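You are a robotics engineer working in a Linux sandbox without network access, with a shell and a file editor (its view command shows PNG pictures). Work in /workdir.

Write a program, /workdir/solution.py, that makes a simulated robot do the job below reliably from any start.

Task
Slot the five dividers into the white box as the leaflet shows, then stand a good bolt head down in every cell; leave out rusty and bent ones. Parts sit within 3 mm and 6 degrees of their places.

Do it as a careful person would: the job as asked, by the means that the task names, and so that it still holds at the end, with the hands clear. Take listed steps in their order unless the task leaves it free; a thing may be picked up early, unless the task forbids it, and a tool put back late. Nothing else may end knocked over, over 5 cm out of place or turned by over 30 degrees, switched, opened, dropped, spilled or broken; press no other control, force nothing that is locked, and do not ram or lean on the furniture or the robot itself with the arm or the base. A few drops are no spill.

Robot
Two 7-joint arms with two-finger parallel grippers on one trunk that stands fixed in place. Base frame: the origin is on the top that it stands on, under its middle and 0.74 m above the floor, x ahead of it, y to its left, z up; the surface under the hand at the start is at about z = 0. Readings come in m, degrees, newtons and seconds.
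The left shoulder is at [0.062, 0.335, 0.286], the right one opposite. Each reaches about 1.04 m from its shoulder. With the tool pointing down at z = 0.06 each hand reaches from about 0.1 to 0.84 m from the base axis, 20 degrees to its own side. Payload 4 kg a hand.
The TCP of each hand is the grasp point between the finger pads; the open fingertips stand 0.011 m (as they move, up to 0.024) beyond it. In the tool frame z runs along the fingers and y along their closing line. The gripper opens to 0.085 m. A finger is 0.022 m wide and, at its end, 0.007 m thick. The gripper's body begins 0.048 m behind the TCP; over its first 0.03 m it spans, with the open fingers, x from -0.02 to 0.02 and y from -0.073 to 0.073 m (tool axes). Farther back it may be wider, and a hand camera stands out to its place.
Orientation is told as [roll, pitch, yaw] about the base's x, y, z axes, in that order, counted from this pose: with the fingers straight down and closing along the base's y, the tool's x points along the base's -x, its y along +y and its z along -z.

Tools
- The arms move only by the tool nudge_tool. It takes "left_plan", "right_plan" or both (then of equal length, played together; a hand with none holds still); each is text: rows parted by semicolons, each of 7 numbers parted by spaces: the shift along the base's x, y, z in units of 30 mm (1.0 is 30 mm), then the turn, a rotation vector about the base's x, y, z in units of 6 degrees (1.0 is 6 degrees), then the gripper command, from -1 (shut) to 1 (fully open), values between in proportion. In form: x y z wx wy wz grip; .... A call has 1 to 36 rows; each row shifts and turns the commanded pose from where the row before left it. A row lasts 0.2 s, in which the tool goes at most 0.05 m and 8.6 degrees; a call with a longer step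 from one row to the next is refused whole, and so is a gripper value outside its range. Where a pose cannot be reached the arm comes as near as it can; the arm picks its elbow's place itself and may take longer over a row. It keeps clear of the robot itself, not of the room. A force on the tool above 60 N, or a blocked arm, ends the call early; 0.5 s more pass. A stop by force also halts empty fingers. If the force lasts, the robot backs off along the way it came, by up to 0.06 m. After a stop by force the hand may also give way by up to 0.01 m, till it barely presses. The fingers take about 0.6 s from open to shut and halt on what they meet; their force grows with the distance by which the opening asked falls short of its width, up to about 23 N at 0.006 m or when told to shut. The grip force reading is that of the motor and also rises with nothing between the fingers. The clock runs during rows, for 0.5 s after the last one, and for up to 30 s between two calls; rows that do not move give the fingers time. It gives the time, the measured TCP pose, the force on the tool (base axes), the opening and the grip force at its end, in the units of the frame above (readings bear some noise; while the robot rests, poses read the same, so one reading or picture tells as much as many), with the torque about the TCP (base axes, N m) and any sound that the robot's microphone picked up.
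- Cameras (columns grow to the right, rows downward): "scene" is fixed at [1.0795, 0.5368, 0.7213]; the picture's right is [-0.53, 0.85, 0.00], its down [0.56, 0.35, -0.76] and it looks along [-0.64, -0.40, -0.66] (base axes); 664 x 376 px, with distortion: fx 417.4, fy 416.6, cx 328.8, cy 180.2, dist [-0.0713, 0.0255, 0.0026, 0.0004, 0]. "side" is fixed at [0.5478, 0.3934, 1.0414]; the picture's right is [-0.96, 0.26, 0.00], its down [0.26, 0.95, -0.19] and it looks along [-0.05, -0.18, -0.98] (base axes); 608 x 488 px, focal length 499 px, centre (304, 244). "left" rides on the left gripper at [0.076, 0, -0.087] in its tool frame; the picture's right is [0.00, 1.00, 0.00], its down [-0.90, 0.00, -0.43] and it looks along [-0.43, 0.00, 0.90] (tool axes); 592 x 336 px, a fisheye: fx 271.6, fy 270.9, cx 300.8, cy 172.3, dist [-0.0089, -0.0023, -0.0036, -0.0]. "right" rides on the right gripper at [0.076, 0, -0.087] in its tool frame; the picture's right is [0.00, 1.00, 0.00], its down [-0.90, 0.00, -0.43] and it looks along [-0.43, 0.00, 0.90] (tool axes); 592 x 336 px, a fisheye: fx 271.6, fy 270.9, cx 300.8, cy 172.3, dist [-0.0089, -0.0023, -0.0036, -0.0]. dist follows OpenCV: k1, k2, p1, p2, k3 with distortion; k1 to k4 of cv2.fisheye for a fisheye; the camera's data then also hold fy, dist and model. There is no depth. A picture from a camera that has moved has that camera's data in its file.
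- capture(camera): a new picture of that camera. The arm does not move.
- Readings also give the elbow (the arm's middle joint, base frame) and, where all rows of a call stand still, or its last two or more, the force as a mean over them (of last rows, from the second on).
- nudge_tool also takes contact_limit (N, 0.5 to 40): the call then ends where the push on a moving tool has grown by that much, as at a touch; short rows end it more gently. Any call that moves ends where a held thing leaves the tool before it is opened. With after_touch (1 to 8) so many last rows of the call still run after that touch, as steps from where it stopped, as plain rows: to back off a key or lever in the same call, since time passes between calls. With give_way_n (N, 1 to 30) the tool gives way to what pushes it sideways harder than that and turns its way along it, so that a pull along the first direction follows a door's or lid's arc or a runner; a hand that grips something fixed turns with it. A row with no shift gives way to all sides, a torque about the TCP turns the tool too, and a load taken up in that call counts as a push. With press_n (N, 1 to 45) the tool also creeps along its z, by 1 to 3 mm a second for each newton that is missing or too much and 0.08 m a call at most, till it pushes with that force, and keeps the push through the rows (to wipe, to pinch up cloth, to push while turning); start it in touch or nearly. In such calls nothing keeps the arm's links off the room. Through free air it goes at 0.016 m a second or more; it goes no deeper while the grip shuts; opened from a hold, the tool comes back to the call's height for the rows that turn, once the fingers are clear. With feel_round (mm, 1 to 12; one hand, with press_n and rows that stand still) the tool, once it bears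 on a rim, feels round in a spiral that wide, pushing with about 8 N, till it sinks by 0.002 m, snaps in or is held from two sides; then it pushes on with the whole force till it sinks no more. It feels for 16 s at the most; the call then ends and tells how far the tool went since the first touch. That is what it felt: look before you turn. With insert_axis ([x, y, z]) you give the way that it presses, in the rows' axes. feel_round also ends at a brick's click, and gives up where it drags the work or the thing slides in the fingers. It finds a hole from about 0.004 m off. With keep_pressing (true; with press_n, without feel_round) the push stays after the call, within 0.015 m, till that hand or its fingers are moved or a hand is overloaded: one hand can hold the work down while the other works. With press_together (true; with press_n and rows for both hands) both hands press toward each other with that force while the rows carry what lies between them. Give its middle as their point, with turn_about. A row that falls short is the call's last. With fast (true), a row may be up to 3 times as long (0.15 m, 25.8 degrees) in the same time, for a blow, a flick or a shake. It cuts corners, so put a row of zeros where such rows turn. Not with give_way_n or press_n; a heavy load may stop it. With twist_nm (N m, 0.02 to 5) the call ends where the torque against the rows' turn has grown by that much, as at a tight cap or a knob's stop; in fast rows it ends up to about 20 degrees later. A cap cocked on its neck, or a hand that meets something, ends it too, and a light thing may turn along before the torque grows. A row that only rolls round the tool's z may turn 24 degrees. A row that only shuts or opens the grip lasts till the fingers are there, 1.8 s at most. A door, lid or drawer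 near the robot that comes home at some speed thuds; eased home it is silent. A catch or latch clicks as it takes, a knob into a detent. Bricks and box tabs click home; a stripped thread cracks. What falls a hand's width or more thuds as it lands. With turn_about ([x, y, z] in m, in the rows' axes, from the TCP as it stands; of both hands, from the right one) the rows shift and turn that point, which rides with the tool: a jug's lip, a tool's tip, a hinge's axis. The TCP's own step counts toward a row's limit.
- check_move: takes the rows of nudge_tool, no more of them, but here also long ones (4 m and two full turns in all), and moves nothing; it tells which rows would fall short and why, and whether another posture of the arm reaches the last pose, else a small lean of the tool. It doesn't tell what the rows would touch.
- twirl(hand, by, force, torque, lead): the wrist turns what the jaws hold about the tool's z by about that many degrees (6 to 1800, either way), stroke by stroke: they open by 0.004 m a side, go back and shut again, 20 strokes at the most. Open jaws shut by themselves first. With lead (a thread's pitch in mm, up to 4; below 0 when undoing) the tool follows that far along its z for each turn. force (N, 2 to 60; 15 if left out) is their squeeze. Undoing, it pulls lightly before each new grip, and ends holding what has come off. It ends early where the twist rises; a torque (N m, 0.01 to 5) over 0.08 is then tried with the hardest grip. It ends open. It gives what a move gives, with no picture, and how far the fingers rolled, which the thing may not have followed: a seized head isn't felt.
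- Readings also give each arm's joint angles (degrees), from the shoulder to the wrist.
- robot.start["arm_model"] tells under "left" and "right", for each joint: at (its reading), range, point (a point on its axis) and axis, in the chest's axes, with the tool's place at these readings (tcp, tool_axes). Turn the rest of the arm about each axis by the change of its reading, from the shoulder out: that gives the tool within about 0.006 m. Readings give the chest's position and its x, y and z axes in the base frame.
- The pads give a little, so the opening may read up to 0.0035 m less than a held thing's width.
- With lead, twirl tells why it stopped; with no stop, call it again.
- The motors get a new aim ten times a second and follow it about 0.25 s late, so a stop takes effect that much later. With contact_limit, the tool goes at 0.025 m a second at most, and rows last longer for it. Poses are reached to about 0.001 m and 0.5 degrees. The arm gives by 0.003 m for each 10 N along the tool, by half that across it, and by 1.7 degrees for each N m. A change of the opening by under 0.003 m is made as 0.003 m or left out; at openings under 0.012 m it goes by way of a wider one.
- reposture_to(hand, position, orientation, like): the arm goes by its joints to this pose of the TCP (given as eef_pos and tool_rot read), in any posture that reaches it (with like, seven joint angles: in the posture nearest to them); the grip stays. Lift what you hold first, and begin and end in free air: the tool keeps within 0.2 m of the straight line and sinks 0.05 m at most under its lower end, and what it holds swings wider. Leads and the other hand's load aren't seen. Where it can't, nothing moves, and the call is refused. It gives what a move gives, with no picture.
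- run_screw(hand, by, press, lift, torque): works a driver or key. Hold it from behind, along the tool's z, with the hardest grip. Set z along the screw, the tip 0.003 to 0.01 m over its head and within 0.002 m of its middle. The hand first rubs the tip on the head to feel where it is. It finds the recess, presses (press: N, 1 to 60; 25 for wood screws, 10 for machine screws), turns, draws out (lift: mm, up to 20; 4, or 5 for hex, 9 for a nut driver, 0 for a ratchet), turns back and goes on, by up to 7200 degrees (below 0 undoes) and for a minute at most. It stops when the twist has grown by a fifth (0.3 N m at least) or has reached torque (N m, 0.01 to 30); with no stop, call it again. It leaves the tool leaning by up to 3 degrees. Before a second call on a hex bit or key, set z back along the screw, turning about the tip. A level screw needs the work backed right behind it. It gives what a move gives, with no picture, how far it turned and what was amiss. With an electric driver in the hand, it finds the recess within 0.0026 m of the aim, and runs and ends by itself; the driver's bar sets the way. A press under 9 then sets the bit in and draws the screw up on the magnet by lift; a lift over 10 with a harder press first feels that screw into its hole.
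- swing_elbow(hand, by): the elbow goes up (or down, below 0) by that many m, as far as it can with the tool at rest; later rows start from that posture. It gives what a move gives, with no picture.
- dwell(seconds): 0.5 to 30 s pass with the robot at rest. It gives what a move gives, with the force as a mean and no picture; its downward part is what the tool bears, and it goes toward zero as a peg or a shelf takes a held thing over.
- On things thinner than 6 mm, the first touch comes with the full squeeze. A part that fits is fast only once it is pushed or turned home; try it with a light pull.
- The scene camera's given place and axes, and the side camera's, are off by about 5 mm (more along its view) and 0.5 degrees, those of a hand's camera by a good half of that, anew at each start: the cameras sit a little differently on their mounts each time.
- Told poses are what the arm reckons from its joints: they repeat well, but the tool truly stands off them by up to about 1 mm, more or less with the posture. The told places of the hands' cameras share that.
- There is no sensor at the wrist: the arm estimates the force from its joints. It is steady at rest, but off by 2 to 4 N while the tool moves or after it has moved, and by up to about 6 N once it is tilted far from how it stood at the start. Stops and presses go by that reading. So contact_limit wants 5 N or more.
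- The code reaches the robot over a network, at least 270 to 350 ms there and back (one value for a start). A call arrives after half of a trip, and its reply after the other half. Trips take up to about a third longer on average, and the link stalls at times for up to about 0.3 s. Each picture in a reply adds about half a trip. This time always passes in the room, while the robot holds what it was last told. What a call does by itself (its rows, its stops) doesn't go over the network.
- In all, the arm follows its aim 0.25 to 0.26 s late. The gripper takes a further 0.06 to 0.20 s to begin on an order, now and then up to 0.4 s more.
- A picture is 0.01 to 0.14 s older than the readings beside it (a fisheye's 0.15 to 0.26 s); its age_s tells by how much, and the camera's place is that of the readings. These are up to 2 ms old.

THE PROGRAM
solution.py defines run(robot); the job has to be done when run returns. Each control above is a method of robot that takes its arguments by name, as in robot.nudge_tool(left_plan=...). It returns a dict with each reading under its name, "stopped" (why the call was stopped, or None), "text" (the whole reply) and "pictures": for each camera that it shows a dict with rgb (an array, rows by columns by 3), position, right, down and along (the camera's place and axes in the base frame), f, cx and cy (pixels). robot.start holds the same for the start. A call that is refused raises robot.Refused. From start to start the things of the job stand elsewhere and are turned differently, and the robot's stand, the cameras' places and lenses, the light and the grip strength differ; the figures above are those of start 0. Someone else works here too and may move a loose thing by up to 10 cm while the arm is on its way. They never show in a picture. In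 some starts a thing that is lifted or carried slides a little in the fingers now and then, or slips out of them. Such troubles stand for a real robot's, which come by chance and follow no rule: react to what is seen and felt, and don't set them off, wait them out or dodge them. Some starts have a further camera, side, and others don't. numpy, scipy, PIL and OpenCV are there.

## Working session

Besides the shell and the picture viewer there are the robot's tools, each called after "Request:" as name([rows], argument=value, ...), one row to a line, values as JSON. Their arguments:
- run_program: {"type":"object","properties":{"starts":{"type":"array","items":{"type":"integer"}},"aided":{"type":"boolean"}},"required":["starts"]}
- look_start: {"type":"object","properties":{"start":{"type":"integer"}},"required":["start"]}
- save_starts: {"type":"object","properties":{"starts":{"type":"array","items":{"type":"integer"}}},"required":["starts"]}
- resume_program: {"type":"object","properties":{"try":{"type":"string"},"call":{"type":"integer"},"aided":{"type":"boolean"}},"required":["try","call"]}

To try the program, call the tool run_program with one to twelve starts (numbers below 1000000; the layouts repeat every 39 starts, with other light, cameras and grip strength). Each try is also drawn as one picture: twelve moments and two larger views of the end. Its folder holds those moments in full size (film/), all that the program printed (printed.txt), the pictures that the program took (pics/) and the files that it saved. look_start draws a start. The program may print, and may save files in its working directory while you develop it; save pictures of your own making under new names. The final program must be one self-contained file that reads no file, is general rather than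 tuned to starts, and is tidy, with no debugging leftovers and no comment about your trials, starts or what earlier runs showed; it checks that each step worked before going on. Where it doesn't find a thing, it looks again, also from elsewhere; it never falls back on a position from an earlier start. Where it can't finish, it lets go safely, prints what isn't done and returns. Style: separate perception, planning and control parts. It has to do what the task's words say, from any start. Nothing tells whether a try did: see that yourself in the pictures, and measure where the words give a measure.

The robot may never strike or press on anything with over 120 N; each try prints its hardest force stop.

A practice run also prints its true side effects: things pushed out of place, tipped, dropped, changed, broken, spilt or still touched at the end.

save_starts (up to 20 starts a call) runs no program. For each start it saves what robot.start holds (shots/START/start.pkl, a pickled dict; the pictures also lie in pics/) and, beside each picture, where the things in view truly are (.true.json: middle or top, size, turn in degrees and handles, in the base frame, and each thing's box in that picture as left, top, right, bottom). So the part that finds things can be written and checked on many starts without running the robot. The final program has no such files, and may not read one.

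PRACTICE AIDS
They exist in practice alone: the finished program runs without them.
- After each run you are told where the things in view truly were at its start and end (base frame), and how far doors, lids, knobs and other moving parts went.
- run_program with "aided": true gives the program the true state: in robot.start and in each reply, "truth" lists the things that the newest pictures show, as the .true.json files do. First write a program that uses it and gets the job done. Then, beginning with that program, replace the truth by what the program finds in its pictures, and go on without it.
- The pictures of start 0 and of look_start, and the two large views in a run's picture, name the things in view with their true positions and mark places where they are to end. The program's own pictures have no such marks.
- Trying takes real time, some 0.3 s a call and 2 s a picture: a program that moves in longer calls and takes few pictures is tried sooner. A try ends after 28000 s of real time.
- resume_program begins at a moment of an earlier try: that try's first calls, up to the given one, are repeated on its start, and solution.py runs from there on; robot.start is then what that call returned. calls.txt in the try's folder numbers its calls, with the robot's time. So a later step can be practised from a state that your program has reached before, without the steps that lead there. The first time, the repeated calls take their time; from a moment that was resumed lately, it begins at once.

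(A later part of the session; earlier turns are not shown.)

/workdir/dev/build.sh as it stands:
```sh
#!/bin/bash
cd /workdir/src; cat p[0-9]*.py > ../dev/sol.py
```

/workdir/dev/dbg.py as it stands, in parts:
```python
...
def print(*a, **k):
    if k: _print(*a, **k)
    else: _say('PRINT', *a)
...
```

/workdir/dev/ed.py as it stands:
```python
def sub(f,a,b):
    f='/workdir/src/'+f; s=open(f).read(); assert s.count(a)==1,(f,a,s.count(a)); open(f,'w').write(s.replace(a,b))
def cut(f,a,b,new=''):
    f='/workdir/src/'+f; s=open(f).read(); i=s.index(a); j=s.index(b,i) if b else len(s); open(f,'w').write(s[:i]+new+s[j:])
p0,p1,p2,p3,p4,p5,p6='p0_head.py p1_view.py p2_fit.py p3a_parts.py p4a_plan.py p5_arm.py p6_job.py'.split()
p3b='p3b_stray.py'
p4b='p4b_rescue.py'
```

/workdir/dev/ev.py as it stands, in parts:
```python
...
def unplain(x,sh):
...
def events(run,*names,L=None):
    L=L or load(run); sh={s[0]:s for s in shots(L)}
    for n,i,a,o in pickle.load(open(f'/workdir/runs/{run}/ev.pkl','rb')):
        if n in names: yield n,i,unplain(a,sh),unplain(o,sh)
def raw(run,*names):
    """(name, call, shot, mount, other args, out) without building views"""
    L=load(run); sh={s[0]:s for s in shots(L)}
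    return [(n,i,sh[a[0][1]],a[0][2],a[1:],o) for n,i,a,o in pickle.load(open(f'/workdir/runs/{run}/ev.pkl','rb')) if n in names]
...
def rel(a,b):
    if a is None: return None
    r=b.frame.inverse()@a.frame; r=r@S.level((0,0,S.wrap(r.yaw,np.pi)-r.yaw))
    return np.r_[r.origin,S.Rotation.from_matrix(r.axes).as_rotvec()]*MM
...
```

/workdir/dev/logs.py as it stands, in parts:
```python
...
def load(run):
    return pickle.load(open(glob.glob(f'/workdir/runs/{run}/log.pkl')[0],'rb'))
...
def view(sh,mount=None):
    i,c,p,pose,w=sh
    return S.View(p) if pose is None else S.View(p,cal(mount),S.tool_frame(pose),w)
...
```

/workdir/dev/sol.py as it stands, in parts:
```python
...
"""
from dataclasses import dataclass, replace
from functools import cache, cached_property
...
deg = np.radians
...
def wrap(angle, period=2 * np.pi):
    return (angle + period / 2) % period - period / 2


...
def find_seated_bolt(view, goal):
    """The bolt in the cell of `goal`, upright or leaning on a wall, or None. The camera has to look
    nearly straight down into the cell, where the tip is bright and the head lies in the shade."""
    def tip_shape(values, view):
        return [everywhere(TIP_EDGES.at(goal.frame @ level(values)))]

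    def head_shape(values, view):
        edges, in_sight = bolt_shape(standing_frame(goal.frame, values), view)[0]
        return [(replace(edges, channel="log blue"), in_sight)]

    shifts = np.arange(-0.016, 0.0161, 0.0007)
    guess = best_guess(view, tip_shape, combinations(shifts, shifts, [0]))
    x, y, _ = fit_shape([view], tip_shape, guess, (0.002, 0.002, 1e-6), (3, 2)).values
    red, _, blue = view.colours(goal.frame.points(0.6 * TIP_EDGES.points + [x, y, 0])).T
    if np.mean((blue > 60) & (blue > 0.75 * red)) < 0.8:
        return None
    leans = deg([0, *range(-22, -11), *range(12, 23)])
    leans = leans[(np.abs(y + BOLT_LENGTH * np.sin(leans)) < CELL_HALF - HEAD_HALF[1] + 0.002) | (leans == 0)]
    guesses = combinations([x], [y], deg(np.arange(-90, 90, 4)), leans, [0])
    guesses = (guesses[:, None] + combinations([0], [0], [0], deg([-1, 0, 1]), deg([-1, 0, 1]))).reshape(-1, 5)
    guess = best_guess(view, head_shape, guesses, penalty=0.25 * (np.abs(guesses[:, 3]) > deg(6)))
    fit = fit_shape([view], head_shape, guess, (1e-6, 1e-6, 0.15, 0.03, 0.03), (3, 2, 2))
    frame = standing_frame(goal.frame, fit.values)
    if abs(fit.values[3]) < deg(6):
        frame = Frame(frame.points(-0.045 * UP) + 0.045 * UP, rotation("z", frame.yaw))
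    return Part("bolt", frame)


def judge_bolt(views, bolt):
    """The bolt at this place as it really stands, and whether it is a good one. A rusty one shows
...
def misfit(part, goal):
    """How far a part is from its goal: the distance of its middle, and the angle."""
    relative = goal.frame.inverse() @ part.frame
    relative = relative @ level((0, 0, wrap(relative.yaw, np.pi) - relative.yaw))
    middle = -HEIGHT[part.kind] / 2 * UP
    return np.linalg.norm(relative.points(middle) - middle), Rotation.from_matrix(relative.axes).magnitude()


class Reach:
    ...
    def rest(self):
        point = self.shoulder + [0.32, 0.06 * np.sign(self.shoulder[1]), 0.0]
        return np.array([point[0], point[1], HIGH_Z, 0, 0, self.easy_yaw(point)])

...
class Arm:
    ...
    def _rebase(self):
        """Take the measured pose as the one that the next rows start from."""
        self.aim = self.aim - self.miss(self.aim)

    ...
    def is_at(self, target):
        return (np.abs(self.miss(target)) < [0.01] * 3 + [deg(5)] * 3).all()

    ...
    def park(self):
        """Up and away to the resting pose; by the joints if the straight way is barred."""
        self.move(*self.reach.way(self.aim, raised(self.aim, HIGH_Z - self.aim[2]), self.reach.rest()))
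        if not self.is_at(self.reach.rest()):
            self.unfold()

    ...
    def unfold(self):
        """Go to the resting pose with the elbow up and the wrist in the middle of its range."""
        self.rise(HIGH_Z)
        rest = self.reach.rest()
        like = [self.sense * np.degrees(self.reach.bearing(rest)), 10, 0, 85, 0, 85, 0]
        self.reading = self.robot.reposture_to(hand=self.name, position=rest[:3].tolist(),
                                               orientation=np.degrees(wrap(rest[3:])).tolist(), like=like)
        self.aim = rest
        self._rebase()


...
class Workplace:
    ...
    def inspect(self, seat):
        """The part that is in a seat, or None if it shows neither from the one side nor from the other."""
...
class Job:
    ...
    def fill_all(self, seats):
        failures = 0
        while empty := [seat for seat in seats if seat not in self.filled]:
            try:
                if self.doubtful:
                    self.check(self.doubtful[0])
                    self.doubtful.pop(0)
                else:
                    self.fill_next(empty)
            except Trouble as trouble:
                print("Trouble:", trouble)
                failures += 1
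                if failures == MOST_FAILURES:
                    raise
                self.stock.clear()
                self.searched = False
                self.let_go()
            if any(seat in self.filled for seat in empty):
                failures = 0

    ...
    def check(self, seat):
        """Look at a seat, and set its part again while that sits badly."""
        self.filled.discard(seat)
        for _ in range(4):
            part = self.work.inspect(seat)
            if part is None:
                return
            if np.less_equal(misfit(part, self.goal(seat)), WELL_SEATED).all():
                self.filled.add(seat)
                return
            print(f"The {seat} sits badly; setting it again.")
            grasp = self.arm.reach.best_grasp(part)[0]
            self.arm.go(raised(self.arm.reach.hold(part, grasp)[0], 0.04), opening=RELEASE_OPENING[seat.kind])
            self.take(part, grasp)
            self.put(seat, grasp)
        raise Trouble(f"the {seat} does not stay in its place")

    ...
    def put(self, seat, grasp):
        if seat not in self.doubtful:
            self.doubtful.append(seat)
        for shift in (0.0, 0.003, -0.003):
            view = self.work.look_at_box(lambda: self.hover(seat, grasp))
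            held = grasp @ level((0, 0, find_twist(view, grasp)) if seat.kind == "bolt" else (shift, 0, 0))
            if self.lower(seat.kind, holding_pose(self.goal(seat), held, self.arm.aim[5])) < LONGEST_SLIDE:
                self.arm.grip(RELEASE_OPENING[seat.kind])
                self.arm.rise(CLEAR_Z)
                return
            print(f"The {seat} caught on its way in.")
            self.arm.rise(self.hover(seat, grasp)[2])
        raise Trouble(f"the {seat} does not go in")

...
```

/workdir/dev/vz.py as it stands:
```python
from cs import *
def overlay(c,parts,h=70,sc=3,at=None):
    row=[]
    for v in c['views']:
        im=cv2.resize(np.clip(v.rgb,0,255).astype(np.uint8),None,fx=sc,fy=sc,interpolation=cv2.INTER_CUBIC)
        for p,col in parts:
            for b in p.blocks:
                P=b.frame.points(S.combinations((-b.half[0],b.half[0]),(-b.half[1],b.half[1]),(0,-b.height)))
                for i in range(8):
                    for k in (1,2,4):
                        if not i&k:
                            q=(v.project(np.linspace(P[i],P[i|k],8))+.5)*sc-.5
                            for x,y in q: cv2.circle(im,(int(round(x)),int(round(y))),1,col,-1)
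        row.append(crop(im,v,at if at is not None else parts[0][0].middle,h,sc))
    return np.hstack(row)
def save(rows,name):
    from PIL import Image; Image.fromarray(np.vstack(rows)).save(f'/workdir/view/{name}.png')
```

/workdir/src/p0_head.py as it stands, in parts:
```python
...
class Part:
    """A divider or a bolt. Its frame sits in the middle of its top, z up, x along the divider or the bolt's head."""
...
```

```bash
cd /workdir/dev; cat cs.py; cat > t52.py <<'E'
from vz import *
run='012_start26'; L=load(run)
row=[]
for n,i,a,o in events(run,'find_seated_bolt',L=L):
    if len(row)<3:
        row.append(overlay(dict(views=[a[0]]),[(o or a[1],(255,0,0))],h=70,sc=3,at=a[1].top))
save([np.hstack(row)],'a')
E
python3 t52.py; cat ../src/p1_view.py | sed -n 1,229p
```

```text
from ev import *
import time
def cases(run): return pickle.load(open(f'cases/{run}.pkl','rb'))
def case(run,call):
    c=[c for c in cases(run) if c['call']==call][0]; return opened(c)
def opened(c):
    c=dict(c); c['views']=[view(s,m) for s,m in c['shots']]; c['scene']=unplain(c['scene'],{}); return c
def crop(im,v,p,h,sc):
    c=((v.project(np.array(p))+.5)*sc).astype(int); h=h*sc
    c=np.clip(c,0,[im.shape[1],im.shape[0]])
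    return cv2.copyMakeBorder(im,h,h,h,h,0)[c[1]:c[1]+2*h,c[0]:c[0]+2*h]
# ======================================================================================
# Perception: pictures
# ======================================================================================

@dataclass
class Calibration:
    """A camera's error on its mount in its own axes (shift, turn), and the gains that take out its colour cast."""
    mount: tuple = (0.0,) * 6
    gains: tuple = (1.0,) * 3


class View:
    """One picture and its camera. `tool` and `opening` tell of the hand that the camera rides on, if it does."""

    def __init__(self, picture, calibration=None, tool=None, opening=FULL_OPENING):
        calibration = calibration or Calibration()
        self.rgb = picture["rgb"] * np.array(calibration.gains, np.float32)
        self.focal = np.array([picture["f"], picture.get("fy", picture["f"])])
        self.centre = np.array([picture["cx"], picture["cy"]])
        self.fisheye = picture.get("model") == "fisheye"
        self.dist = np.array(picture.get("dist", np.zeros(5)), float)
        self.told_position = np.array(picture["position"], float) if tool is None else tool.points(CAMERA_AT)
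        u, _, vt = np.linalg.svd(np.array([picture[k] for k in ("right", "down", "along")], float).T)
        self.told_axes = u @ vt
        self.tool, self.opening = tool, opening
        self.remount(calibration.mount)
        red, green, blue = np.moveaxis(self.rgb, 2, 0)
        self.channels = {
            "blue": blue,
            "log blue": 100 * np.log(blue + 20),
            "log warm": 100 * np.log((red + green) / 2 + 20),
            "steel": blue - 0.55 * red,
        }
        self.clear = self._clear_pixels()

    def remount(self, mount):
        self.position = self.told_position + self.told_axes @ mount[:3]
        self.axes = self.told_axes @ Rotation.from_rotvec(mount[3:]).as_matrix()

    def project(self, points):
        q = (np.asarray(points, float) - self.position) @ self.axes
        x, y, z, k = q[..., 0], q[..., 1], q[..., 2], self.dist
        if self.fisheye:
            r = np.hypot(x, y) + 1e-12
            t = np.minimum(np.arctan2(r, z), 1.5)
            gain = t * np.polyval([k[3], k[2], k[1], k[0], 1.0], t * t) / r
            u, v = x * gain, y * gain
        else:
            x, y = (np.clip(a / np.maximum(z, 1e-6), -1.5, 1.5) for a in (x, y))
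            r2 = x * x + y * y
            gain = np.polyval([k[4], k[1], k[0], 1.0], r2)
            u = x * gain + 2 * k[2] * x * y + k[3] * (r2 + 2 * x * x)
            v = y * gain + 2 * k[3] * x * y + k[2] * (r2 + 2 * y * y)
        return np.stack([u, v], -1) * self.focal + self.centre

    def silhouette(self, bodies, margin=0):
        """Mask of the pixels that convex bodies, each given by its corners, cover."""
        mask = np.zeros(self.rgb.shape[:2], np.uint8)
        for body in bodies:
            hull = cv2.convexHull(np.round(self.project(body) * 16).astype(np.int32))
            cv2.fillConvexPoly(mask, hull, 1, shift=4)
        if margin:
            mask = cv2.dilate(mask, cv2.getStructuringElement(cv2.MORPH_ELLIPSE, (2 * margin + 1,) * 2))
        return mask > 0

    def _clear_pixels(self):
        """Pixels that show the room: neither the black round a fisheye's disc nor the own fingers."""
        rows, cols = self.rgb.shape[:2]
        clear = np.zeros((rows, cols), bool)
        clear[2:-2, 2:-2] = True
        if self.fisheye:
            v, u = np.mgrid[:rows, :cols]
            clear &= np.hypot(u - self.centre[0], v - self.centre[1]) < 0.485 * cols
        if self.tool is not None:
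            clear &= ~self.silhouette([self.tool.points(body) for body in hand_bodies(self.opening)], 3)
        return clear

    def sample(self, image, pixels):
        return map_coordinates(image, [pixels[..., 1], pixels[..., 0]], order=1, cval=0.0, output=float)

    def sees(self, points, clear=None):
        clear = self.clear if clear is None else clear
        return self.sample(clear.astype(np.float32), self.project(points)) > 0.99

    def colours(self, points):
        pixels = self.project(points)
        return np.stack([self.sample(self.rgb[..., c], pixels) for c in range(3)], -1)

    def from_above(self, image, grid, z):
        """The image as it would look from straight above if all of it lay at height z."""
        pixels = self.project(np.dstack([grid, np.full(grid.shape[:2], z)])).astype(np.float32)
        return cv2.remap(image.astype(np.float32), pixels[..., 0], pixels[..., 1], cv2.INTER_LINEAR)


def fingertip_reach(opening):
    """How far the fingertips stand beyond the TCP; they swing back as they open."""
    link = 0.0571
    return FINGER_REACH - link + np.sqrt(link ** 2 - (opening / 2 - 0.005) ** 2)


def hand_bodies(opening):
    """Convex pieces that cover the fingers and the palm, in the tool frame."""
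    tip, gap = fingertip_reach(opening), opening / 2
    bodies = [combinations((-0.02, 0.022), (-0.04, 0.04), (-0.07, -0.056))]
    for side in (-1, 1):
        end = combinations((-0.011, 0.011), (side * gap, side * (gap + 0.008)), (tip,))
        root = combinations((-0.011, 0.011), (side * gap, side * (gap + 0.016)), (tip - 0.038, tip - 0.02))
        knuckle = combinations((-0.019, 0.019), (side * (gap + 0.002), side * (gap + 0.033)), (tip - 0.038,))
        palm = combinations((-0.019, 0.019), (side * 0.004, side * 0.075), (-0.07,))
        bodies += [np.vstack([end, root]), np.vstack([knuckle, palm])]
    return bodies


# ======================================================================================
# Perception: finding outlines
# ======================================================================================

@dataclass
class Edges:
    """Points on a thing's edges: along which way each edge runs, and to which side it is brighter."""
    points: np.ndarray
    along: np.ndarray
    bright: np.ndarray
    channel: str

    def at(self, frame):
        return Edges(frame.points(self.points), frame.directions(self.along), frame.directions(self.bright),
                     self.channel)


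def joined(pieces):
    return Edges(*(np.vstack([getattr(p, name) for p in pieces]) for name in ("points", "along", "bright")),
                 pieces[0].channel)


def line(start, end, bright, channel, step):
    start, end = np.array(start, float), np.array(end, float)
    length = np.linalg.norm(end - start)
    count = max(1, round(length / step))
    share = (np.arange(count)[:, None] + 0.5) / count
    ones = np.ones((count, 1))
    return Edges(start + share * (end - start), ones * (end - start) / length, ones * bright, channel)


def rectangle(half, z, outward, channel, step, inset=0.0):
    """`outward` is 1 if the outside is the brighter side, -1 if the inside is."""
    (a, b), (ai, bi) = half, (half[0] - inset, half[1] - inset)
    sides = [line((-ai, s * b, z), (ai, s * b, z), (0, s * outward, 0), channel, step) for s in (-1, 1)]
    sides += [line((s * a, -bi, z), (s * a, bi, z), (s * outward, 0, 0), channel, step) for s in (-1, 1)]
    return joined(sides)


def circle(x, y, z, radius, outward, channel, count):
    angle = 2 * np.pi * np.arange(count) / count
    radial = np.stack([np.cos(angle), np.sin(angle), 0 * angle], 1)
    return Edges([x, y, z] + radius * radial, np.cross(UP, radial), outward * radial, channel)


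def ground_grid(centre, half, step):
    xs, ys = (c + np.arange(-round(h / step), round(h / step) + 1) * step for c, h in zip(centre, half))
    return np.dstack(np.meshgrid(xs, ys))


DIRECTIONS = 24
CROSS = cv2.getStructuringElement(cv2.MORPH_CROSS, (3, 3))


def edge_maps(view, grid, z, channel):
    """For each of DIRECTIONS ways, how clearly the plane at height z grows brighter that way (0..1)."""
    image = view.from_above(cv2.GaussianBlur(view.channels[channel], (0, 0), 0.6), grid, z)
    seen = cv2.erode(view.from_above(view.clear, grid, z), np.ones((3, 3))) > 0.99
    gx, gy = (cv2.Sobel(image, cv2.CV_32F, dx, 1 - dx) / 4 for dx in (1, 0))
    size = np.hypot(gx, gy) + 1e-3
    weight = seen * size ** 2 / (size ** 2 + 18 ** 2)
    maps = []
    for angle in 2 * np.pi * np.arange(DIRECTIONS) / DIRECTIONS:
        cosine = np.maximum((gx * np.cos(angle) + gy * np.sin(angle)) / size, 0)
        maps.append(cv2.dilate((weight * cosine ** 8).astype(np.float32), CROSS))
    return maps


def match_outline(view, outline, centre, half, step, yaws):
    """How well a list of level Edges fits at each yaw and at each place of a grid (0..1)."""
    pad = int(max(np.linalg.norm(e.points[:, :2], axis=1).max() for e in outline) / step) + 2
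    grid = ground_grid(centre, np.add(half, pad * step), step)
    rows, cols = grid.shape[0] - 2 * pad, grid.shape[1] - 2 * pad
    score = np.zeros((len(yaws), rows, cols), np.float32)
    for edges in outline:
        maps = edge_maps(view, grid, edges.points[0, 2], edges.channel)
        for layer, yaw in zip(score, yaws):
            turned = edges.at(level((0, 0, yaw)))
            ways = np.arctan2(turned.bright[:, 1], turned.bright[:, 0]) * DIRECTIONS / (2 * np.pi)
            total = np.zeros_like(layer)
            for (i, j), way in zip(np.round(turned.points[:, :2] / step).astype(int) + pad, ways):
                total += maps[round(way) % DIRECTIONS][j:j + rows, i:i + cols]
            layer += total / (len(ways) * len(outline))
    return score, grid[pad:-pad, pad:-pad]


def rough_outline(name):
    """A coarse outline of the box, the rack or the tray; all three look the same after half a turn."""
    if name == "box":
        return [rectangle(np.subtract(RIM_INNER, 0.001), RIM_Z, 1, "log blue", 0.014, 0.004),
                rectangle(np.add(RIM_OUTER, 0.001), RIM_Z, -1, "log blue", 0.014, 0.004)]
    if name == "rack":
        top, reach = PLATE_Z + DIVIDER_HEIGHT, DIVIDER_LENGTH["short"] / 2
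        sides = [line((-reach, y + s * 0.0025, top), (reach, y + s * 0.0025, top), (0, -s, 0), "log warm", 0.025)
                 for y in RACK_PITCH * np.arange(-2, 3) for s in (-1, 1)]
        return [rectangle(RACK_HALF, RACK_Z / 2, 1, "log warm", 0.016), joined(sides)]
    tips = [circle(x, y, PLATE_Z + BOLT_LENGTH, SHANK_RADIUS, -1, "log blue", 4) for x, y in POCKETS]
    return [rectangle(TRAY_HALF, TRAY_Z / 2, 1, "log warm", 0.016), joined(tips)]


def find_roughly(name, views, centre, half, step, taken=()):
    """The best place (x, y, yaw) for a thing, away from the `taken` places, and how well it fits there."""
    yaws = deg(np.arange(0, 180, 3))
    slack = 2 * round(0.007 / step) + 1
    votes, best = 0.0, 0.0
    for view in views:
        score, grid = match_outline(view, rough_outline(name), centre, half, step, yaws)
        loose = maximum_filter(score, (3, slack, slack), mode=("wrap", "nearest", "nearest"))
        votes = votes + loose ** 4 + 0.3 * score ** 4
        best = np.maximum(best, loose)
    for other in taken:
        votes[:, np.linalg.norm(grid - other[:2], axis=2) < 0.145] = 0
    k, j, i = np.unravel_index(votes.argmax(), votes.shape)
    return np.array([*grid[j, i], yaws[k]]), float(best[k, j, i])
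```

View /workdir/view/a.png

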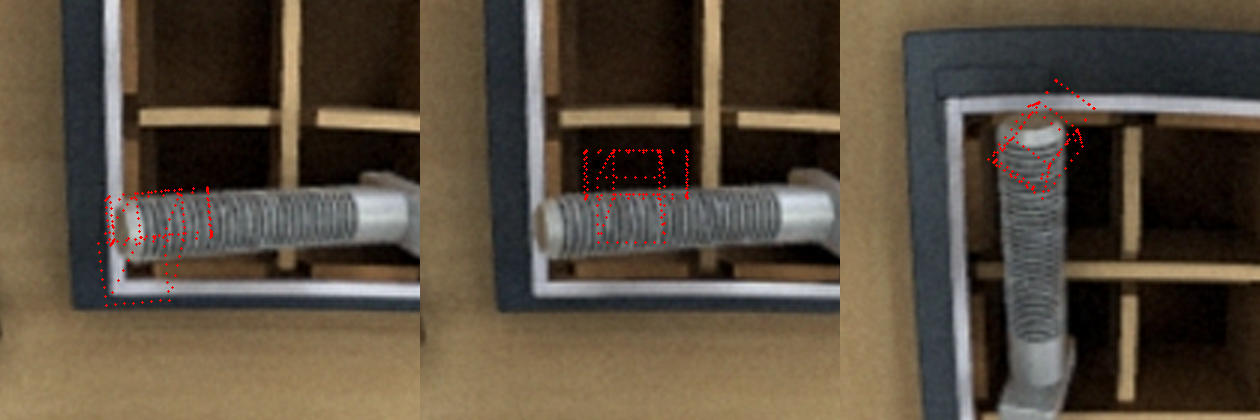

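```bash
cd /workdir/dev; cat ev.py; sed -n 1,149p ../src/p2_fit.py | head -110; ls ../runs | sed 's/_start.*//' | uniq -c; du -sh ../runs; df -h /workdir | tail -1
```

```text
from logs import *
import os
def unplain(x,sh):
    if isinstance(x,tuple) and x and isinstance(x[0],str):
        if x[0]=='view': return view(sh[x[1]],x[2]) if x[1] in sh else None
        if x[0]=='part': return S.Part(x[1],S.Frame(x[2],x[3]))
        if x[0]=='frame': return S.Frame(x[1],x[2])
        if x[0]=='scene': return S.Scene(x[1],unplain(x[2],sh),x[3])
        if x[0]=='reach': return S.Reach(x[1])
        if x[0]=='fit': return S.Fit(*x[1:])
    if isinstance(x,list): return [unplain(y,sh) for y in x]
    return x
def events(run,*names,L=None):
    L=L or load(run); sh={s[0]:s for s in shots(L)}
    for n,i,a,o in pickle.load(open(f'/workdir/runs/{run}/ev.pkl','rb')):
        if n in names: yield n,i,unplain(a,sh),unplain(o,sh)
def raw(run,*names):
    """(name, call, shot, mount, other args, out) without building views"""
    L=load(run); sh={s[0]:s for s in shots(L)}
    return [(n,i,sh[a[0][1]],a[0][2],a[1:],o) for n,i,a,o in pickle.load(open(f'/workdir/runs/{run}/ev.pkl','rb')) if n in names]
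MM=np.array([1e3,1e3,1e3,57.3,57.3,57.3])
def rel(a,b):
    if a is None: return None
    r=b.frame.inverse()@a.frame; r=r@S.level((0,0,S.wrap(r.yaw,np.pi)-r.yaw))
    return np.r_[r.origin,S.Rotation.from_matrix(r.axes).as_rotvec()]*MM
np.set_printoptions(precision=1,suppress=True,linewidth=200)
def label(im,t):
    im=np.ascontiguousarray(im); cv2.putText(im,t,(3,12),0,0.45,(255,255,0),1); return im
# ======================================================================================
# Perception: fitting shapes to a fraction of a pixel
# ======================================================================================

LEAST_STEP = {"blue": 10.0, "log blue": 7.0, "log warm": 5.0, "steel": 4.0}


def trace_edges(view, edges, usable, reach, clear=None):
    """Look across each expected edge point for the real edge, up to `reach` pixels away.
    Gives the pixels found, the directions looked in, and which points were in sight and found."""
    pixels = view.project(edges.points)
    along = view.project(edges.points + 1e-3 * edges.along) - pixels
    along /= np.linalg.norm(along, axis=1, keepdims=True) + 1e-12
    across = along[:, ::-1] * [-1, 1]
    brighter = view.project(edges.points + 1e-3 * edges.bright) - pixels
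    across *= np.sign((brighter * across).sum(1, keepdims=True))
    steps = np.arange(-reach - 1.5, reach + 1.51, 0.25)
    lines = pixels[:, None] + steps[None, :, None] * across[:, None]
    image = view.channels[edges.channel]
    profile = np.mean([view.sample(image, lines + k * along[:, None]) for k in (-1, 0, 1)], 0)
    slope = 4 * gaussian_filter1d(profile, 2.0, axis=1, order=1, mode="nearest")
    open_air = view.sample((view.clear if clear is None else clear).astype(np.float32), lines) > 0.99
    peak = (slope[:, 1:-1] >= slope[:, :-2]) & (slope[:, 1:-1] > slope[:, 2:]) & open_air[:, 1:-1]
    merit = peak * slope[:, 1:-1] * (np.abs(steps[1:-1]) <= reach) / (1 + (steps[1:-1] / reach) ** 2)
    rows, best = np.arange(len(pixels)), merit.argmax(1) + 1
    low, top, high = (slope[rows, best + k] for k in (-1, 0, 1))
    offset = steps[best] + 0.125 * np.clip((high - low) / (2 * top - low - high + 1e-9), -1, 1)
    in_sight = usable & open_air[:, np.abs(steps) <= 1.5].all(1)
    found = in_sight & (merit.max(1) > 0) & (top > LEAST_STEP[edges.channel])
    return pixels + offset[:, None] * across, across, in_sight, found


@dataclass
class Fit:
    values: np.ndarray
    shares: np.ndarray
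    counts: np.ndarray

    @property
    def share(self):
        """The share of the edge points in sight that lie on real edges."""
        return float(self.shares @ self.counts / max(self.counts.sum(), 1))

    @property
    def weakest(self):
        """The same for the weakest group of edges."""
        return float(min(self.shares[self.counts >= 8], default=0.0))


def fit_shape(views, shape, guess, spread, reaches, clears=None):
    """Adjust the values of `shape(values, view)`, a list of (Edges, usable), to the pictures.
    `spread` is how far each value may be off its guess; `reaches` narrow the search, in pixels."""
    guess, spread = np.array(guess, float), np.array(spread, float)
    clears = clears or [None] * len(views)
    values = guess.copy()

    def trace(reach):
        return [[trace_edges(view, edges, usable, reach, clear) for edges, usable in shape(values, view)]
                for view, clear in zip(views, clears)]

    def misses(trial, traces):
        return [[((view.project(edges.points) - pixels) * across).sum(1)
                 for (edges, _), (pixels, across, _, _) in zip(shape(trial, view), traced)]
                for view, traced in zip(views, traces)]

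    for reach in reaches:
        traces = trace(reach)
        found = np.concatenate([t[3] for traced in traces for t in traced])

        def flat(trial):
            return np.concatenate([m for per_view in misses(trial, traces) for m in per_view])[found]

        miss = flat(values)
        jacobian = np.stack([(flat(values + 0.01 * step) - miss) / 0.01 for step in np.diag(spread)], 1)
        shift, drift = np.zeros(len(values)), (values - guess) / spread
        for tolerance in np.geomspace(reach, max(0.4, reach / 8), 8):
            weight = 1 / (1 + ((miss + jacobian @ shift) / tolerance) ** 2) ** 2
            shift = -np.linalg.solve(jacobian.T @ (weight[:, None] * jacobian) + np.eye(len(values)),
                                     jacobian.T @ (weight * miss) + drift)
        values = values + shift * spread
    traces = trace(2.0)
    hits = np.sum([[(t[3] & (np.abs(m) < 1.0)).sum() for t, m in zip(traced, per_view)]
                   for traced, per_view in zip(traces, misses(values, traces))], 0)
    counts = np.sum([[t[2].sum() for t in traced] for traced in traces], 0)
    return Fit(values, hits / np.maximum(counts, 1), counts)


def edge_strength(view, edges, clear=None):
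    """How much brighter the picture is on the bright side of each edge point (-1..1, 0 if hidden)."""
    pixels = view.project(edges.points)
    across = view.project(edges.points + 1e-3 * edges.bright) - pixels
    across *= 1.3 / (np.linalg.norm(across, axis=-1, keepdims=True) + 1e-12)
    image = view.channels[edges.channel]
    step = view.sample(image, pixels + across) - view.sample(image, pixels - across)
    return np.tanh(step / (6 * LEAST_STEP[edges.channel])) * view.sees(edges.points, clear)


def best_guess(view, shape, guesses, clear=None, penalty=0.0):
    """Of many guesses, one a row, the one whose edges lie best on those of the picture."""
    merit = np.mean([(edge_strength(view, edges, clear) * usable).sum(-1) / np.maximum(usable.sum(-1), 1)
                     for edges, usable in shape(guesses, view)], 0)
    return guesses[np.argmax(merit - penalty)]


def everywhere(edges):
    return edges, np.ones(edges.points.shape[:-1], bool)


def facing(view, edges, outward=1):
    """How far the camera stands on the outer side of each edge point."""
      1 003
      1 004
      5 005
      1 006
      6 007
     12 008
     12 009
      4 010
      8 011
      8 012
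4.4G	../runs
/dev/vda        252G  7.4G   74G  10% /
```

```bash
cd /workdir/dev; cat logs.py | head -40; cat > t53.py <<'E'
from ev import *
import glob,sys
fits=[]
f0=S.fit_shape
def f(*a,**k):
    o=f0(*a,**k); fits.append(o); return o
S.fit_shape=f
R=[]
for d in sorted(glob.glob('/workdir/runs/009*')+glob.glob('/workdir/runs/01[012]*')):
    run=os.path.basename(d)
    try: E=raw(run,'find_seated_bolt')
    except Exception as e: print(run,e); continue
    for n,i,s,m,a,o in E:
        v=view(s,m); g=unplain(a[0],{}); fits.clear()
        p=S.find_seated_bolt(v,g)
        if p is None: continue
        r=rel(p,g); mis=S.misfit(p,g)
        R.append((run,i,fits[0].share,fits[1].share,fits[1].counts[0],mis[0]*1e3,np.degrees(mis[1]),r))
pickle.dump(R,open('SB.pkl','wb'))
good=np.array([r[2:5] for r in R if r[5]<2.2 and r[6]<4]); np.set_printoptions(precision=2)
print(len(good)); print(np.percentile(good,[0,1,5,25,50],axis=0))
for r in R:
    if not(r[5]<2.2 and r[6]<4): print(r[0],r[1],'%.2f %.2f %d'%r[2:5],r[7].round(1))
E
time python3 t53.py
```

```text
import pickle,numpy as np,cv2,glob
import sol as S
from cam import save
def load(run):
    return pickle.load(open(glob.glob(f'/workdir/runs/{run}/log.pkl')[0],'rb'))
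def shots(log):
    """list of (call index, camera, picture, pose6, width)"""
    out=[];last={'left':log[0][2],'right':log[0][2]}
    for i,(n,k,r) in enumerate(log):
        if n=='capture':
            c=k['camera']
            if c in last:
                q=last[c]; out.append((i,c,r['pictures'][c],np.r_[q[c+'_eef_pos'],np.radians(q[c+'_tool_rot'])],q[c+'_grip_width']))
            else: out.append((i,c,r['pictures'][c],None,None))
        elif 'left_eef_pos' in r: last={'left':r,'right':r}
    return out
def cal(m):
    return None if m is None else S.Calibration(tuple(m[:6]),tuple(m[6:]) if len(m)>6 else (1,1,1))
def view(sh,mount=None):
    i,c,p,pose,w=sh
    return S.View(p) if pose is None else S.View(p,cal(mount),S.tool_frame(pose),w)
def draw(v,shape=None,sc=2,clear=None,crop=None):
    im=v.rgb.copy(); cl=v.clear if clear is None else clear
    im[~cl]=im[~cl]*0.6+np.array([0,0,90])
    im=cv2.resize(im.clip(0,255).astype(np.uint8),None,fx=sc,fy=sc,interpolation=cv2.INTER_CUBIC)
    for e,u in shape or []:
        px,ac,sight,found=S.trace_edges(v,e,u,2.0,clear); p=v.project(e.points)
        hit=found&(np.abs(((p-px)*ac).sum(1))<1)
        for q,s,h in zip(p,sight,hit):
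            if s: cv2.circle(im,tuple(np.round(((q+.5)*sc-.5)*4).astype(int)),4,(0,255,0) if h else (255,0,0),-1,shift=2)
    if crop is not None:
        c=((v.project(np.array(crop[0]))+.5)*sc).astype(int); h=crop[1]*sc
        im=cv2.copyMakeBorder(im,h,h,h,h,0)[max(0,c[1]):c[1]+2*h,max(0,c[0]):c[0]+2*h]
    return im
def survey(run):
    sh=shots(load(run)); out=[]; 
    def cal(part):
        vs=[view(s) for s in part]; c=np.mean([v.hand[0][:2] for v in vs],0)
        b,q=S.find_roughly('box',vs[:2],c,(0.06,0.06),0.003)
        return S.calibrate_mount(vs,b).values
283
[[ 0.46  0.86 28.  ]
 [ 0.58  0.87 28.  ]
 [ 0.67  0.9  28.  ]
 [ 0.83  0.93 29.  ]
 [ 0.92  0.97 29.  ]]
009_start17 271 0.92 1.00 30 [ 0.4 -1.   0.   0.   0.  -6.7]
010_start12 290 0.79 1.00 29 [ 0.1 -0.7  0.   0.   0.  -6.5]
011_start24 526 0.83 1.00 29 [-0.2 -1.6  0.   0.   0.  -5.7]
011_start24 789 0.83 1.00 28 [-0.9 -2.5  0.   0.   0.  12.8]
011_start28 306 0.79 1.00 30 [ 0.4  6.4  0.   0.   0.  -0.8]
012_start23 175 0.75 1.00 29 [-0. -0.  0.  0.  0. -7.]
012_start24 300 0.83 1.00 29 [-1.1  0.2  0.   0.   0.   6.8]
012_start24 568 0.92 1.00 28 [ 0.3 -2.7  0.   0.   0.   0.2]
012_start25 187 0.83 1.00 29 [-0.1  2.7  0.   0.   0.  -0.1]
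012_start26 109 0.38 0.63 30 [14.  11.5  0.   0.   0.   4.4]
012_start26 118 0.62 0.20 20 [ 10.7   2.6   0.    0.    0.  -37. ]
012_start26 127 0.46 0.32 22 [ 11.9   2.9   0.    0.    0.  -38.6]
012_start26 137 0.46 0.30 20 [ 12.1   1.8   0.    0.    0.  -42.7]
012_start26 146 0.54 0.35 20 [ 12.5   1.7   0.    0.    0.  -46.3]
012_start26 157 0.50 0.30 20 [ 11.2   2.4   0.    0.    0.  -37.5]
012_start26 167 0.42 0.35 20 [ 11.1   2.6   0.    0.    0.  -35.3]
012_start28 259 0.83 1.00 29 [ 0.7 -0.3  0.   0.   0.   7.3]
012_start28 301 0.88 1.00 29 [ 0.1 -0.3  0.   0.   0.   5. ]
real	0m16.482s
user	0m14.227s
sys	0m1.312s
```

```bash
cd /workdir/dev; python3 - <<'E'
from ed import *
sub(p3,'''    return Part("bolt", frame)


def judge''','''    return Part("bolt", frame) if fit.share > 0.72 else None


def judge''')
sub(p6,'''                    self.check(self.doubtful[0])
                    self.doubtful.pop(0)
''','''                    self.check(self.doubtful[0])
''')
sub(p6,'''            part = self.work.inspect(seat)
            if part is None:''','''            part = self.work.inspect(seat)
            self.doubtful.remove(seat)
            if part is None:''')
sub(p6,'''        if seat not in self.doubtful:
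            self.doubtful.append(seat)
''','''        self.doubtful.append(seat)
''')
E
./build.sh; grep -h "SHORT" ../runs/01[012]*/log.txt | cut -c1-200 | head -30; grep -n "^\[35[0-9]\]\|^\[34[5-9]\]" ../runs/012_start27/log.txt | cut -c1-200; python3 - <<'E'
from ev import *
L=load('012_start27'); np.set_printoptions(precision=3)
for i in range(352,357):
    r=L[i][2]; print(i,L[i][0],r.get('right_eef_pos'),r.get('right_tool_rot'),r.get('right_elbow'),r.get('left_eef_pos'),r.get('left_elbow'))
print(L[354][2]['text'][:700]); print(L[0][2]['chest position'],L[0][2]['arm_model']['left']['point'])
E
```

```text
[157] SHORT clock: 358.5 left_eef_pos: [0.385, 0.3964, 0.3808] left_tool_rot: [-0.1, 0.2, -169.3] left_wrist_force: [0.3, 0.4, 0.8] left_moment: [-0.17, 0.05, -0.16] left_grip_width: 0.0601 left_finge
[158] SHORT clock: 360.0 left_eef_pos: [0.385, 0.3964, 0.3809] left_tool_rot: [-0.1, 0.2, -169.3] left_wrist_force: [0.2, 0.4, 0.7] left_moment: [-0.16, 0.04, -0.16] left_grip_width: 0.0601 left_finge
[405] SHORT clock: 808.8 left_eef_pos: [0.3823, 0.3943, 0.3808] left_tool_rot: [-0.1, -0.2, -169.4] left_wrist_force: [0.4, 0.1, 0.5] left_moment: [0.04, 0.09, 0.07] left_grip_width: 0.0139 left_finge
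[407] SHORT clock: 810.2 left_eef_pos: [0.3823, 0.3943, 0.3808] left_tool_rot: [-0.1, -0.2, -169.4] left_wrist_force: [0.4, 0.1, 0.6] left_moment: [0.03, 0.08, 0.07] left_grip_width: 0.0139 left_finge
[409] SHORT clock: 811.7 left_eef_pos: [0.3823, 0.3943, 0.3808] left_tool_rot: [-0.1, -0.2, -169.4] left_wrist_force: [0.5, 0.1, 0.5] left_moment: [0.03, 0.1, 0.06] left_grip_width: 0.0139 left_finger
[422] SHORT clock: 852.7 left_eef_pos: [0.2967, 0.2027, 0.1864] left_tool_rot: [-2.3, 30.0, -177.0] left_wrist_force: [-0.2, 1.0, -0.3] left_moment: [-0.02, -0.18, 0.0] left_grip_width: 0.0115 left_fi
[504] SHORT clock: 1095.9 left_eef_pos: [0.3835, 0.3952, 0.3817] left_tool_rot: [-0.1, 0.0, -169.2] left_wrist_force: [-0.2, 0.2, 0.7] left_moment: [-0.14, -0.13, 0.05] left_grip_width: 0.0852 left_fi
[550] SHORT clock: 1231.7 left_eef_pos: [0.3835, 0.3952, 0.3817] left_tool_rot: [-0.1, 0.0, -169.2] left_wrist_force: [-0.4, 0.0, 0.5] left_moment: [-0.11, -0.16, 0.07] left_grip_width: 0.0852 left_fi
[607] SHORT clock: 1406.7 left_eef_pos: [0.3835, 0.3952, 0.3817] left_tool_rot: [-0.1, 0.0, -169.2] left_wrist_force: [-1.1, -0.2, 0.2] left_moment: [-0.06, -0.27, 0.09] left_grip_width: 0.0852 left_f
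[664] SHORT clock: 1581.8 left_eef_pos: [0.3835, 0.3952, 0.3818] left_tool_rot: [-0.1, 0.0, -169.2] left_wrist_force: [-0.8, -0.1, 0.9] left_moment: [-0.09, -0.23, 0.08] left_grip_width: 0.0852 left_f
[721] SHORT clock: 1754.9 left_eef_pos: [0.3836, 0.3953, 0.3815] left_tool_rot: [-0.1, 0.0, -169.3] left_wrist_force: [-0.7, 0.3, 0.8] left_moment: [-0.12, -0.2, 0.07] left_grip_width: 0.0852 left_fin
[778] SHORT clock: 1928.3 left_eef_pos: [0.3836, 0.3953, 0.3815] left_tool_rot: [-0.1, 0.0, -169.2] left_wrist_force: [-0.4, -0.4, 0.9] left_moment: [-0.04, -0.18, 0.1] left_grip_width: 0.0852 left_fi
[147] SHORT clock: 328.6 left_eef_pos: [0.3821, 0.395, 0.38] left_tool_rot: [0.1, -0.1, -169.5] left_wrist_force: [-0.6, 0.5, -0.4] left_moment: [0.13, -0.03, 0.15] left_grip_width: 0.0601 left_finger
[148] SHORT clock: 329.8 left_eef_pos: [0.3822, 0.3949, 0.38] left_tool_rot: [0.1, -0.1, -169.5] left_wrist_force: [-0.6, 0.5, -0.5] left_moment: [0.13, -0.02, 0.15] left_grip_width: 0.0601 left_finge
[150] SHORT clock: 331.6 left_eef_pos: [0.3821, 0.395, 0.38] left_tool_rot: [0.1, -0.1, -169.5] left_wrist_force: [-0.7, 0.5, -0.5] left_moment: [0.15, -0.02, 0.15] left_grip_width: 0.0601 left_finger
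[151] SHORT clock: 333.2 left_eef_pos: [0.3821, 0.3949, 0.38] left_tool_rot: [0.1, -0.1, -169.5] left_wrist_force: [-0.6, 0.5, -0.5] left_moment: [0.14, -0.03, 0.15] left_grip_width: 0.0601 left_finge
[152] SHORT clock: 334.9 left_eef_pos: [0.3821, 0.3949, 0.38] left_tool_rot: [0.1, -0.1, -169.5] left_wrist_force: [-0.6, 0.4, -0.5] left_moment: [0.14, -0.03, 0.15] left_grip_width: 0.0601 left_finge
[154] SHORT clock: 338.3 left_eef_pos: [0.3821, 0.3949, 0.38] left_tool_rot: [0.1, -0.1, -169.5] left_wrist_force: [-0.6, 0.5, -0.5] left_moment: [0.14, -0.02, 0.15] left_grip_width: 0.0601 left_finge
[162] SHORT clock: 354.7 left_eef_pos: [0.3821, 0.3949, 0.38] left_tool_rot: [0.1, -0.1, -169.5] left_wrist_force: [-0.7, 0.4, -0.4] left_moment: [0.14, -0.04, 0.16] left_grip_width: 0.0601 left_finge
[163] SHORT clock: 356.0 left_eef_pos: [0.3821, 0.3949, 0.38] left_tool_rot: [0.1, -0.1, -169.5] left_wrist_force: [-0.6, 0.4, -0.4] left_moment: [0.14, -0.02, 0.17] left_grip_width: 0.0601 left_finge
[354] SHORT s far as the arm can: row 6 (row 6: the arm would meet the other arm; short by 0.009 m and 0.0 degrees) right 
180:[346]   calibrate_camera [ 1.72 -1.61 -7.76 -0.27  0.23  0.07] [1. 1.] [0.95 1.01 0.97]
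181:[346]   accept box True [0.5254, 0.1704, 0.0051] [1. 1.] [448 398]
182:[348]   find_pocketed_bolt [-0.45  0.99  0.    0.    0.   12.31]
183:[352]   feel [-0.39 -0.01  0.2   0.2  -0.1   0.07] [0.7, 0.5, -0.6] 0.0299
184:[353]   pinch right 0.0115 [0.9, 0.5, -0.5] [-0.39 -0.11  0.1   0.2  -0.1   0.07]
185:[354] SHORT s far as the arm can: row 6 (row 6: the arm would meet the other arm; short by 0.009 m and 0.0 degrees) right 
186:[356]   accept box True [0.5256, 0.1703, 0.0055] [0.93 0.92] [112 116]
187:[356]   find_twist -0.3
188:[358]   feel [-0.23  0.52 -0.7   0.3   0.   -0.31] [1.1, -0.8, 2.0] 0.0115
352 nudge_tool [0.1865, 0.2147, 0.0888] [-0.2, 0.1, -76.8] [0.2668, -0.0591, 0.5319] [0.3828, 0.3949, 0.38] [0.139, 0.193, 0.6762]
353 nudge_tool [0.1865, 0.2148, 0.0889] [-0.2, 0.1, -76.8] [0.267, -0.059, 0.5331] [0.3828, 0.3949, 0.38] [0.139, 0.193, 0.6762]
354 nudge_tool [0.186, 0.2152, 0.1703] [-0.2, 0.1, -76.8] [0.3449, -0.0491, 0.416] [0.3828, 0.3949, 0.38] [0.139, 0.193, 0.6762]
355 nudge_tool [0.5095, 0.1363, 0.1794] [0.1, 0.2, -89.6] [0.4209, -0.158, 0.416] [0.3828, 0.3949, 0.38] [0.139, 0.193, 0.6762]
356 capture None None None None None
clock: 750.8
left_eef_pos: [0.3828, 0.3949, 0.38]
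left_tool_rot: [-0.1, 0.4, -169.1]
left_wrist_force: [-0.3, -0.2, 0.7]
left_moment: [0.0, -0.24, 0.0]
left_grip_width: 0.0223
left_finger_force: 0.1
left_joint angles: [64.8, 21.2, 105.7, 92.9, -20.4, 92.5, 29.9]
left_elbow: [0.139, 0.193, 0.6762]
right_eef_pos: [0.186, 0.2152, 0.1703]
right_tool_rot: [-0.2, 0.1, -76.8]
right_wrist_force: [0.6, 0.8, -0.9]
right_moment: [-0.12, 0.04, -0.01]
right_grip_width: 0.0115
right_finger_force: 30.3
right_joint angles: [46.3, 72.8, -95.8, 72.0, 75.0, 100.3, -17.4]
right_elbow: [0.3449, -0.0491, 0.416]
right hand out of reach, approached as far as the arm can: row 6 (row 6: the arm would meet the other a
[-0.0, -0.0, 0.2857] [[0.06, 0.33, -0.1283], [0.0626, 0.3347, 0.0], [0.1128, 0.3149, 0.2034], [0.1633, 0.284, 0.4054], [0.3442, 0.3874, 0.3973], [0.4346, 0.4425, 0.3938], [0.4349, 0.4426, 0.2264]]
```

```bash
cd /workdir/dev; python3 - <<'E'
from ev import *
import glob
np.set_printoptions(precision=2)
for d in sorted(glob.glob('/workdir/runs/009*')+glob.glob('/workdir/runs/012*')):
    L=load(os.path.basename(d)); out=[]
    for h in('left','right'):
        ys=[]
        for n,k,r in L[1:]:
            if h+'_eef_pos' in r and abs(r[h+'_eef_pos'][2]-0.38)<0.004 and abs(abs(r[h+'_eef_pos'][1])-0.395)<0.01:
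                y=round(abs(r[h+'_elbow'][1]),2)
                if not ys or abs(ys[-1]-y)>0.015: ys.append(y)
        out.append(ys)
    print(d[-11:],*out)
E
```

```text
009_start12 [0.34] [0.34]
009_start14 [0.34] [0.34]
009_start15 [0.34] [0.34]
009_start16 [0.24, 0.34] [0.34]
009_start17 [0.34] [0.34]
009_start18 [0.34] [0.34]
009_start19 [0.34] [0.34]
/009_start2 [0.34] [0.34]
009_start20 [0.34] [0.34]
009_start21 [0.34] [0.34]
/009_start5 [0.34] [0.34]
/009_start9 [0.34] [0.34]
012_start22 [0.34] [0.34]
012_start23 [0.34] [0.34]
012_start24 [0.34] [0.34, 0.36, 0.42, 0.34, 0.36]
012_start25 [0.34] [0.34]
012_start26 [0.34, 0.32] [0.34]
012_start27 [0.34, 0.19] [0.34, 0.46]
012_start28 [0.24, 0.34] [0.34]
012_start29 [0.34] [0.34]
```

```bash
cd /workdir/dev; python3 - <<'E'
from ed import *
sub(p0,'from dataclasses','from contextlib import suppress\nfrom dataclasses')
sub(p5,'''by the joints if the straight way is barred."""''','''by the joints if the straight way is barred or leaves the elbow askew."""''')
sub(p5,'''        if not self.is_at(self.reach.rest()):
''','''        if not self.is_at(self.reach.rest()) or abs(self.reading[self.name + "_elbow"][1] - self.reach.shoulder[1]) > 0.05:
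''')
sub(p5,'''        if not self.is_at(self.reach.rest()) or abs(self.reading[self.name + "_elbow"][1] - self.reach.shoulder[1]) > 0.05:
''','''        askew = abs(self.reading[self.name + "_elbow"][1] - self.reach.shoulder[1]) > 0.05
        if askew or not self.is_at(self.reach.rest()):
''')
cut(p5,'        self.reading = self.robot.reposture_to',None,'''        with suppress(self.robot.Refused):
            self.reading = self.robot.reposture_to(hand=self.name, position=rest[:3].tolist(),
                                                   orientation=np.degrees(wrap(rest[3:])).tolist(), like=like)
            self.aim = rest
            self._rebase()


''')
sub(p5,'< [0.01] * 3 + [deg(5)] * 3)','< [0.01, 0.01, 0.015] + [deg(5)] * 3)')
E
./build.sh; cat > res.py <<'E'

# ---- development only: replay an earlier try's replies, then go on live
class _Replay:
    def __init__(s, robot, run, n):
        s._r = robot; s._log = _pickle.load(open(f'/workdir/runs/{run}/log.pkl', 'rb'))[:n + 1]; s.start = s._log[0][2]; s._i = 0
    def __getattr__(s, n):
        f = getattr(s._r, n)
        if not callable(f) or n == 'Refused': return f
        def call(**k):
            s._i += 1
            if s._i < len(s._log):
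                assert s._log[s._i][0] == n, (s._i, n, s._log[s._i][0])
                return s._log[s._i][2]
            return f(**k)
        return call
_run2 = run
def run(robot): _run2(_Replay(robot, *_RESUME))
E
sed -n 104,112p ../runs/012_start26/calls.txt | cut -c1-120; grep -c INJECTED ../runs/012_start26/log.txt; grep INJECTED ../runs/012_start26/log.txt
(cat sol.py dbg.py inj.py res.py; echo "_RESUME=('012_start26',107)") > ../solution.py
```

```text
104 209.3 s nudge_tool
105 211.6 s nudge_tool
106 213.3 s nudge_tool
107 217.9 s nudge_tool
108 221.9 s nudge_tool
109 222.2 s capture
110 223.9 s nudge_tool
111 225.1 s nudge_tool
112 226.9 s nudge_tool
0
```

```bash
cd /workdir/dev; (cat sol.py dbg.py inj.py res.py; echo "_RESUME=('012_start26',105)") > ../solution.py
```

```text
(no output)
```

Request:
resume_program(try="012_start26", call=105, aided=true)

```text
start 26: the program ran to its end; ended at 1456 s after 561 calls; force stops 0; side effects: none; picture: runs/013_start26/film.png
truly, at the start (base frame, m): short divider middle [0.721, 0.249, 0.036], turned -166.0 degrees; short divider middle [0.729, 0.214, 0.036], turned -166.0 degrees; short divider middle [0.738, 0.179, 0.036], turned -166.0 degrees; long divider middle [0.747, 0.144, 0.036], turned -166.0 degrees; long divider middle [0.756, 0.11, 0.036], turned -166.0 degrees; bright long bolt middle [0.372, 0.22, 0.046], turned 169.0 degrees; bright long bolt middle [0.28, 0.22, 0.046], turned 162.0 degrees; bright long bolt middle [0.234, 0.22, 0.046], turned 170.0 degrees; bright long bolt middle [0.188, 0.22, 0.046], turned -168.0 degrees; bright long bolt middle [0.372, 0.17, 0.046], turned 167.0 degrees; bright long bolt middle [0.326, 0.17, 0.046], turned -170.0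 degrees; bright long bolt middle [0.28, 0.17, 0.046], turned 169.0 degrees; bright long bolt middle [0.188, 0.17, 0.046], turned -179.0 degrees; bright long bolt middle [0.372, 0.12, 0.046], turned -161.0 degrees; bright long bolt middle [0.326, 0.12, 0.046], turned 155.0 degrees; bright long bolt middle [0.234, 0.12, 0.046], turned 161.0 degrees
truly, at the end (base frame, m): short divider middle [0.559, 0.17, 0.038], turned 90.0 degrees; short divider middle [0.525, 0.171, 0.038], turned 90.0 degrees; short divider middle [0.493, 0.171, 0.038], turned 90.0 degrees; long divider middle [0.526, 0.187, 0.038], turned 180.0 degrees; long divider middle [0.525, 0.154, 0.038], turned 180.0 degrees; bright long bolt middle [0.56, 0.207, 0.068], turned 140.0 degrees; bright long bolt middle [0.279, 0.221, 0.046], turned 162.0 degrees; bright long bolt middle [0.234, 0.22, 0.046], turned 170.0 degrees; bright long bolt middle [0.188, 0.22, 0.046], turned -168.0 degrees; bright long bolt middle [0.372, 0.17, 0.046], turned 167.0 degrees; bright long bolt middle [0.326, 0.17, 0.046], turned -170.0 degrees; bright long bolt middle [0.28, 0.17, 0.046], turned 169.0 degrees; bright long bolt middle [0.188, 0.17, 0.046], turned -179.0 degrees; bright long bolt middle [0.372, 0.12, 0.046], turned -161.0 degrees; bright long bolt middle [0.326, 0.12, 0.046], turned 155.0 degrees; bright long bolt middle [0.234, 0.12, 0.046], turned 161.0 degrees
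```

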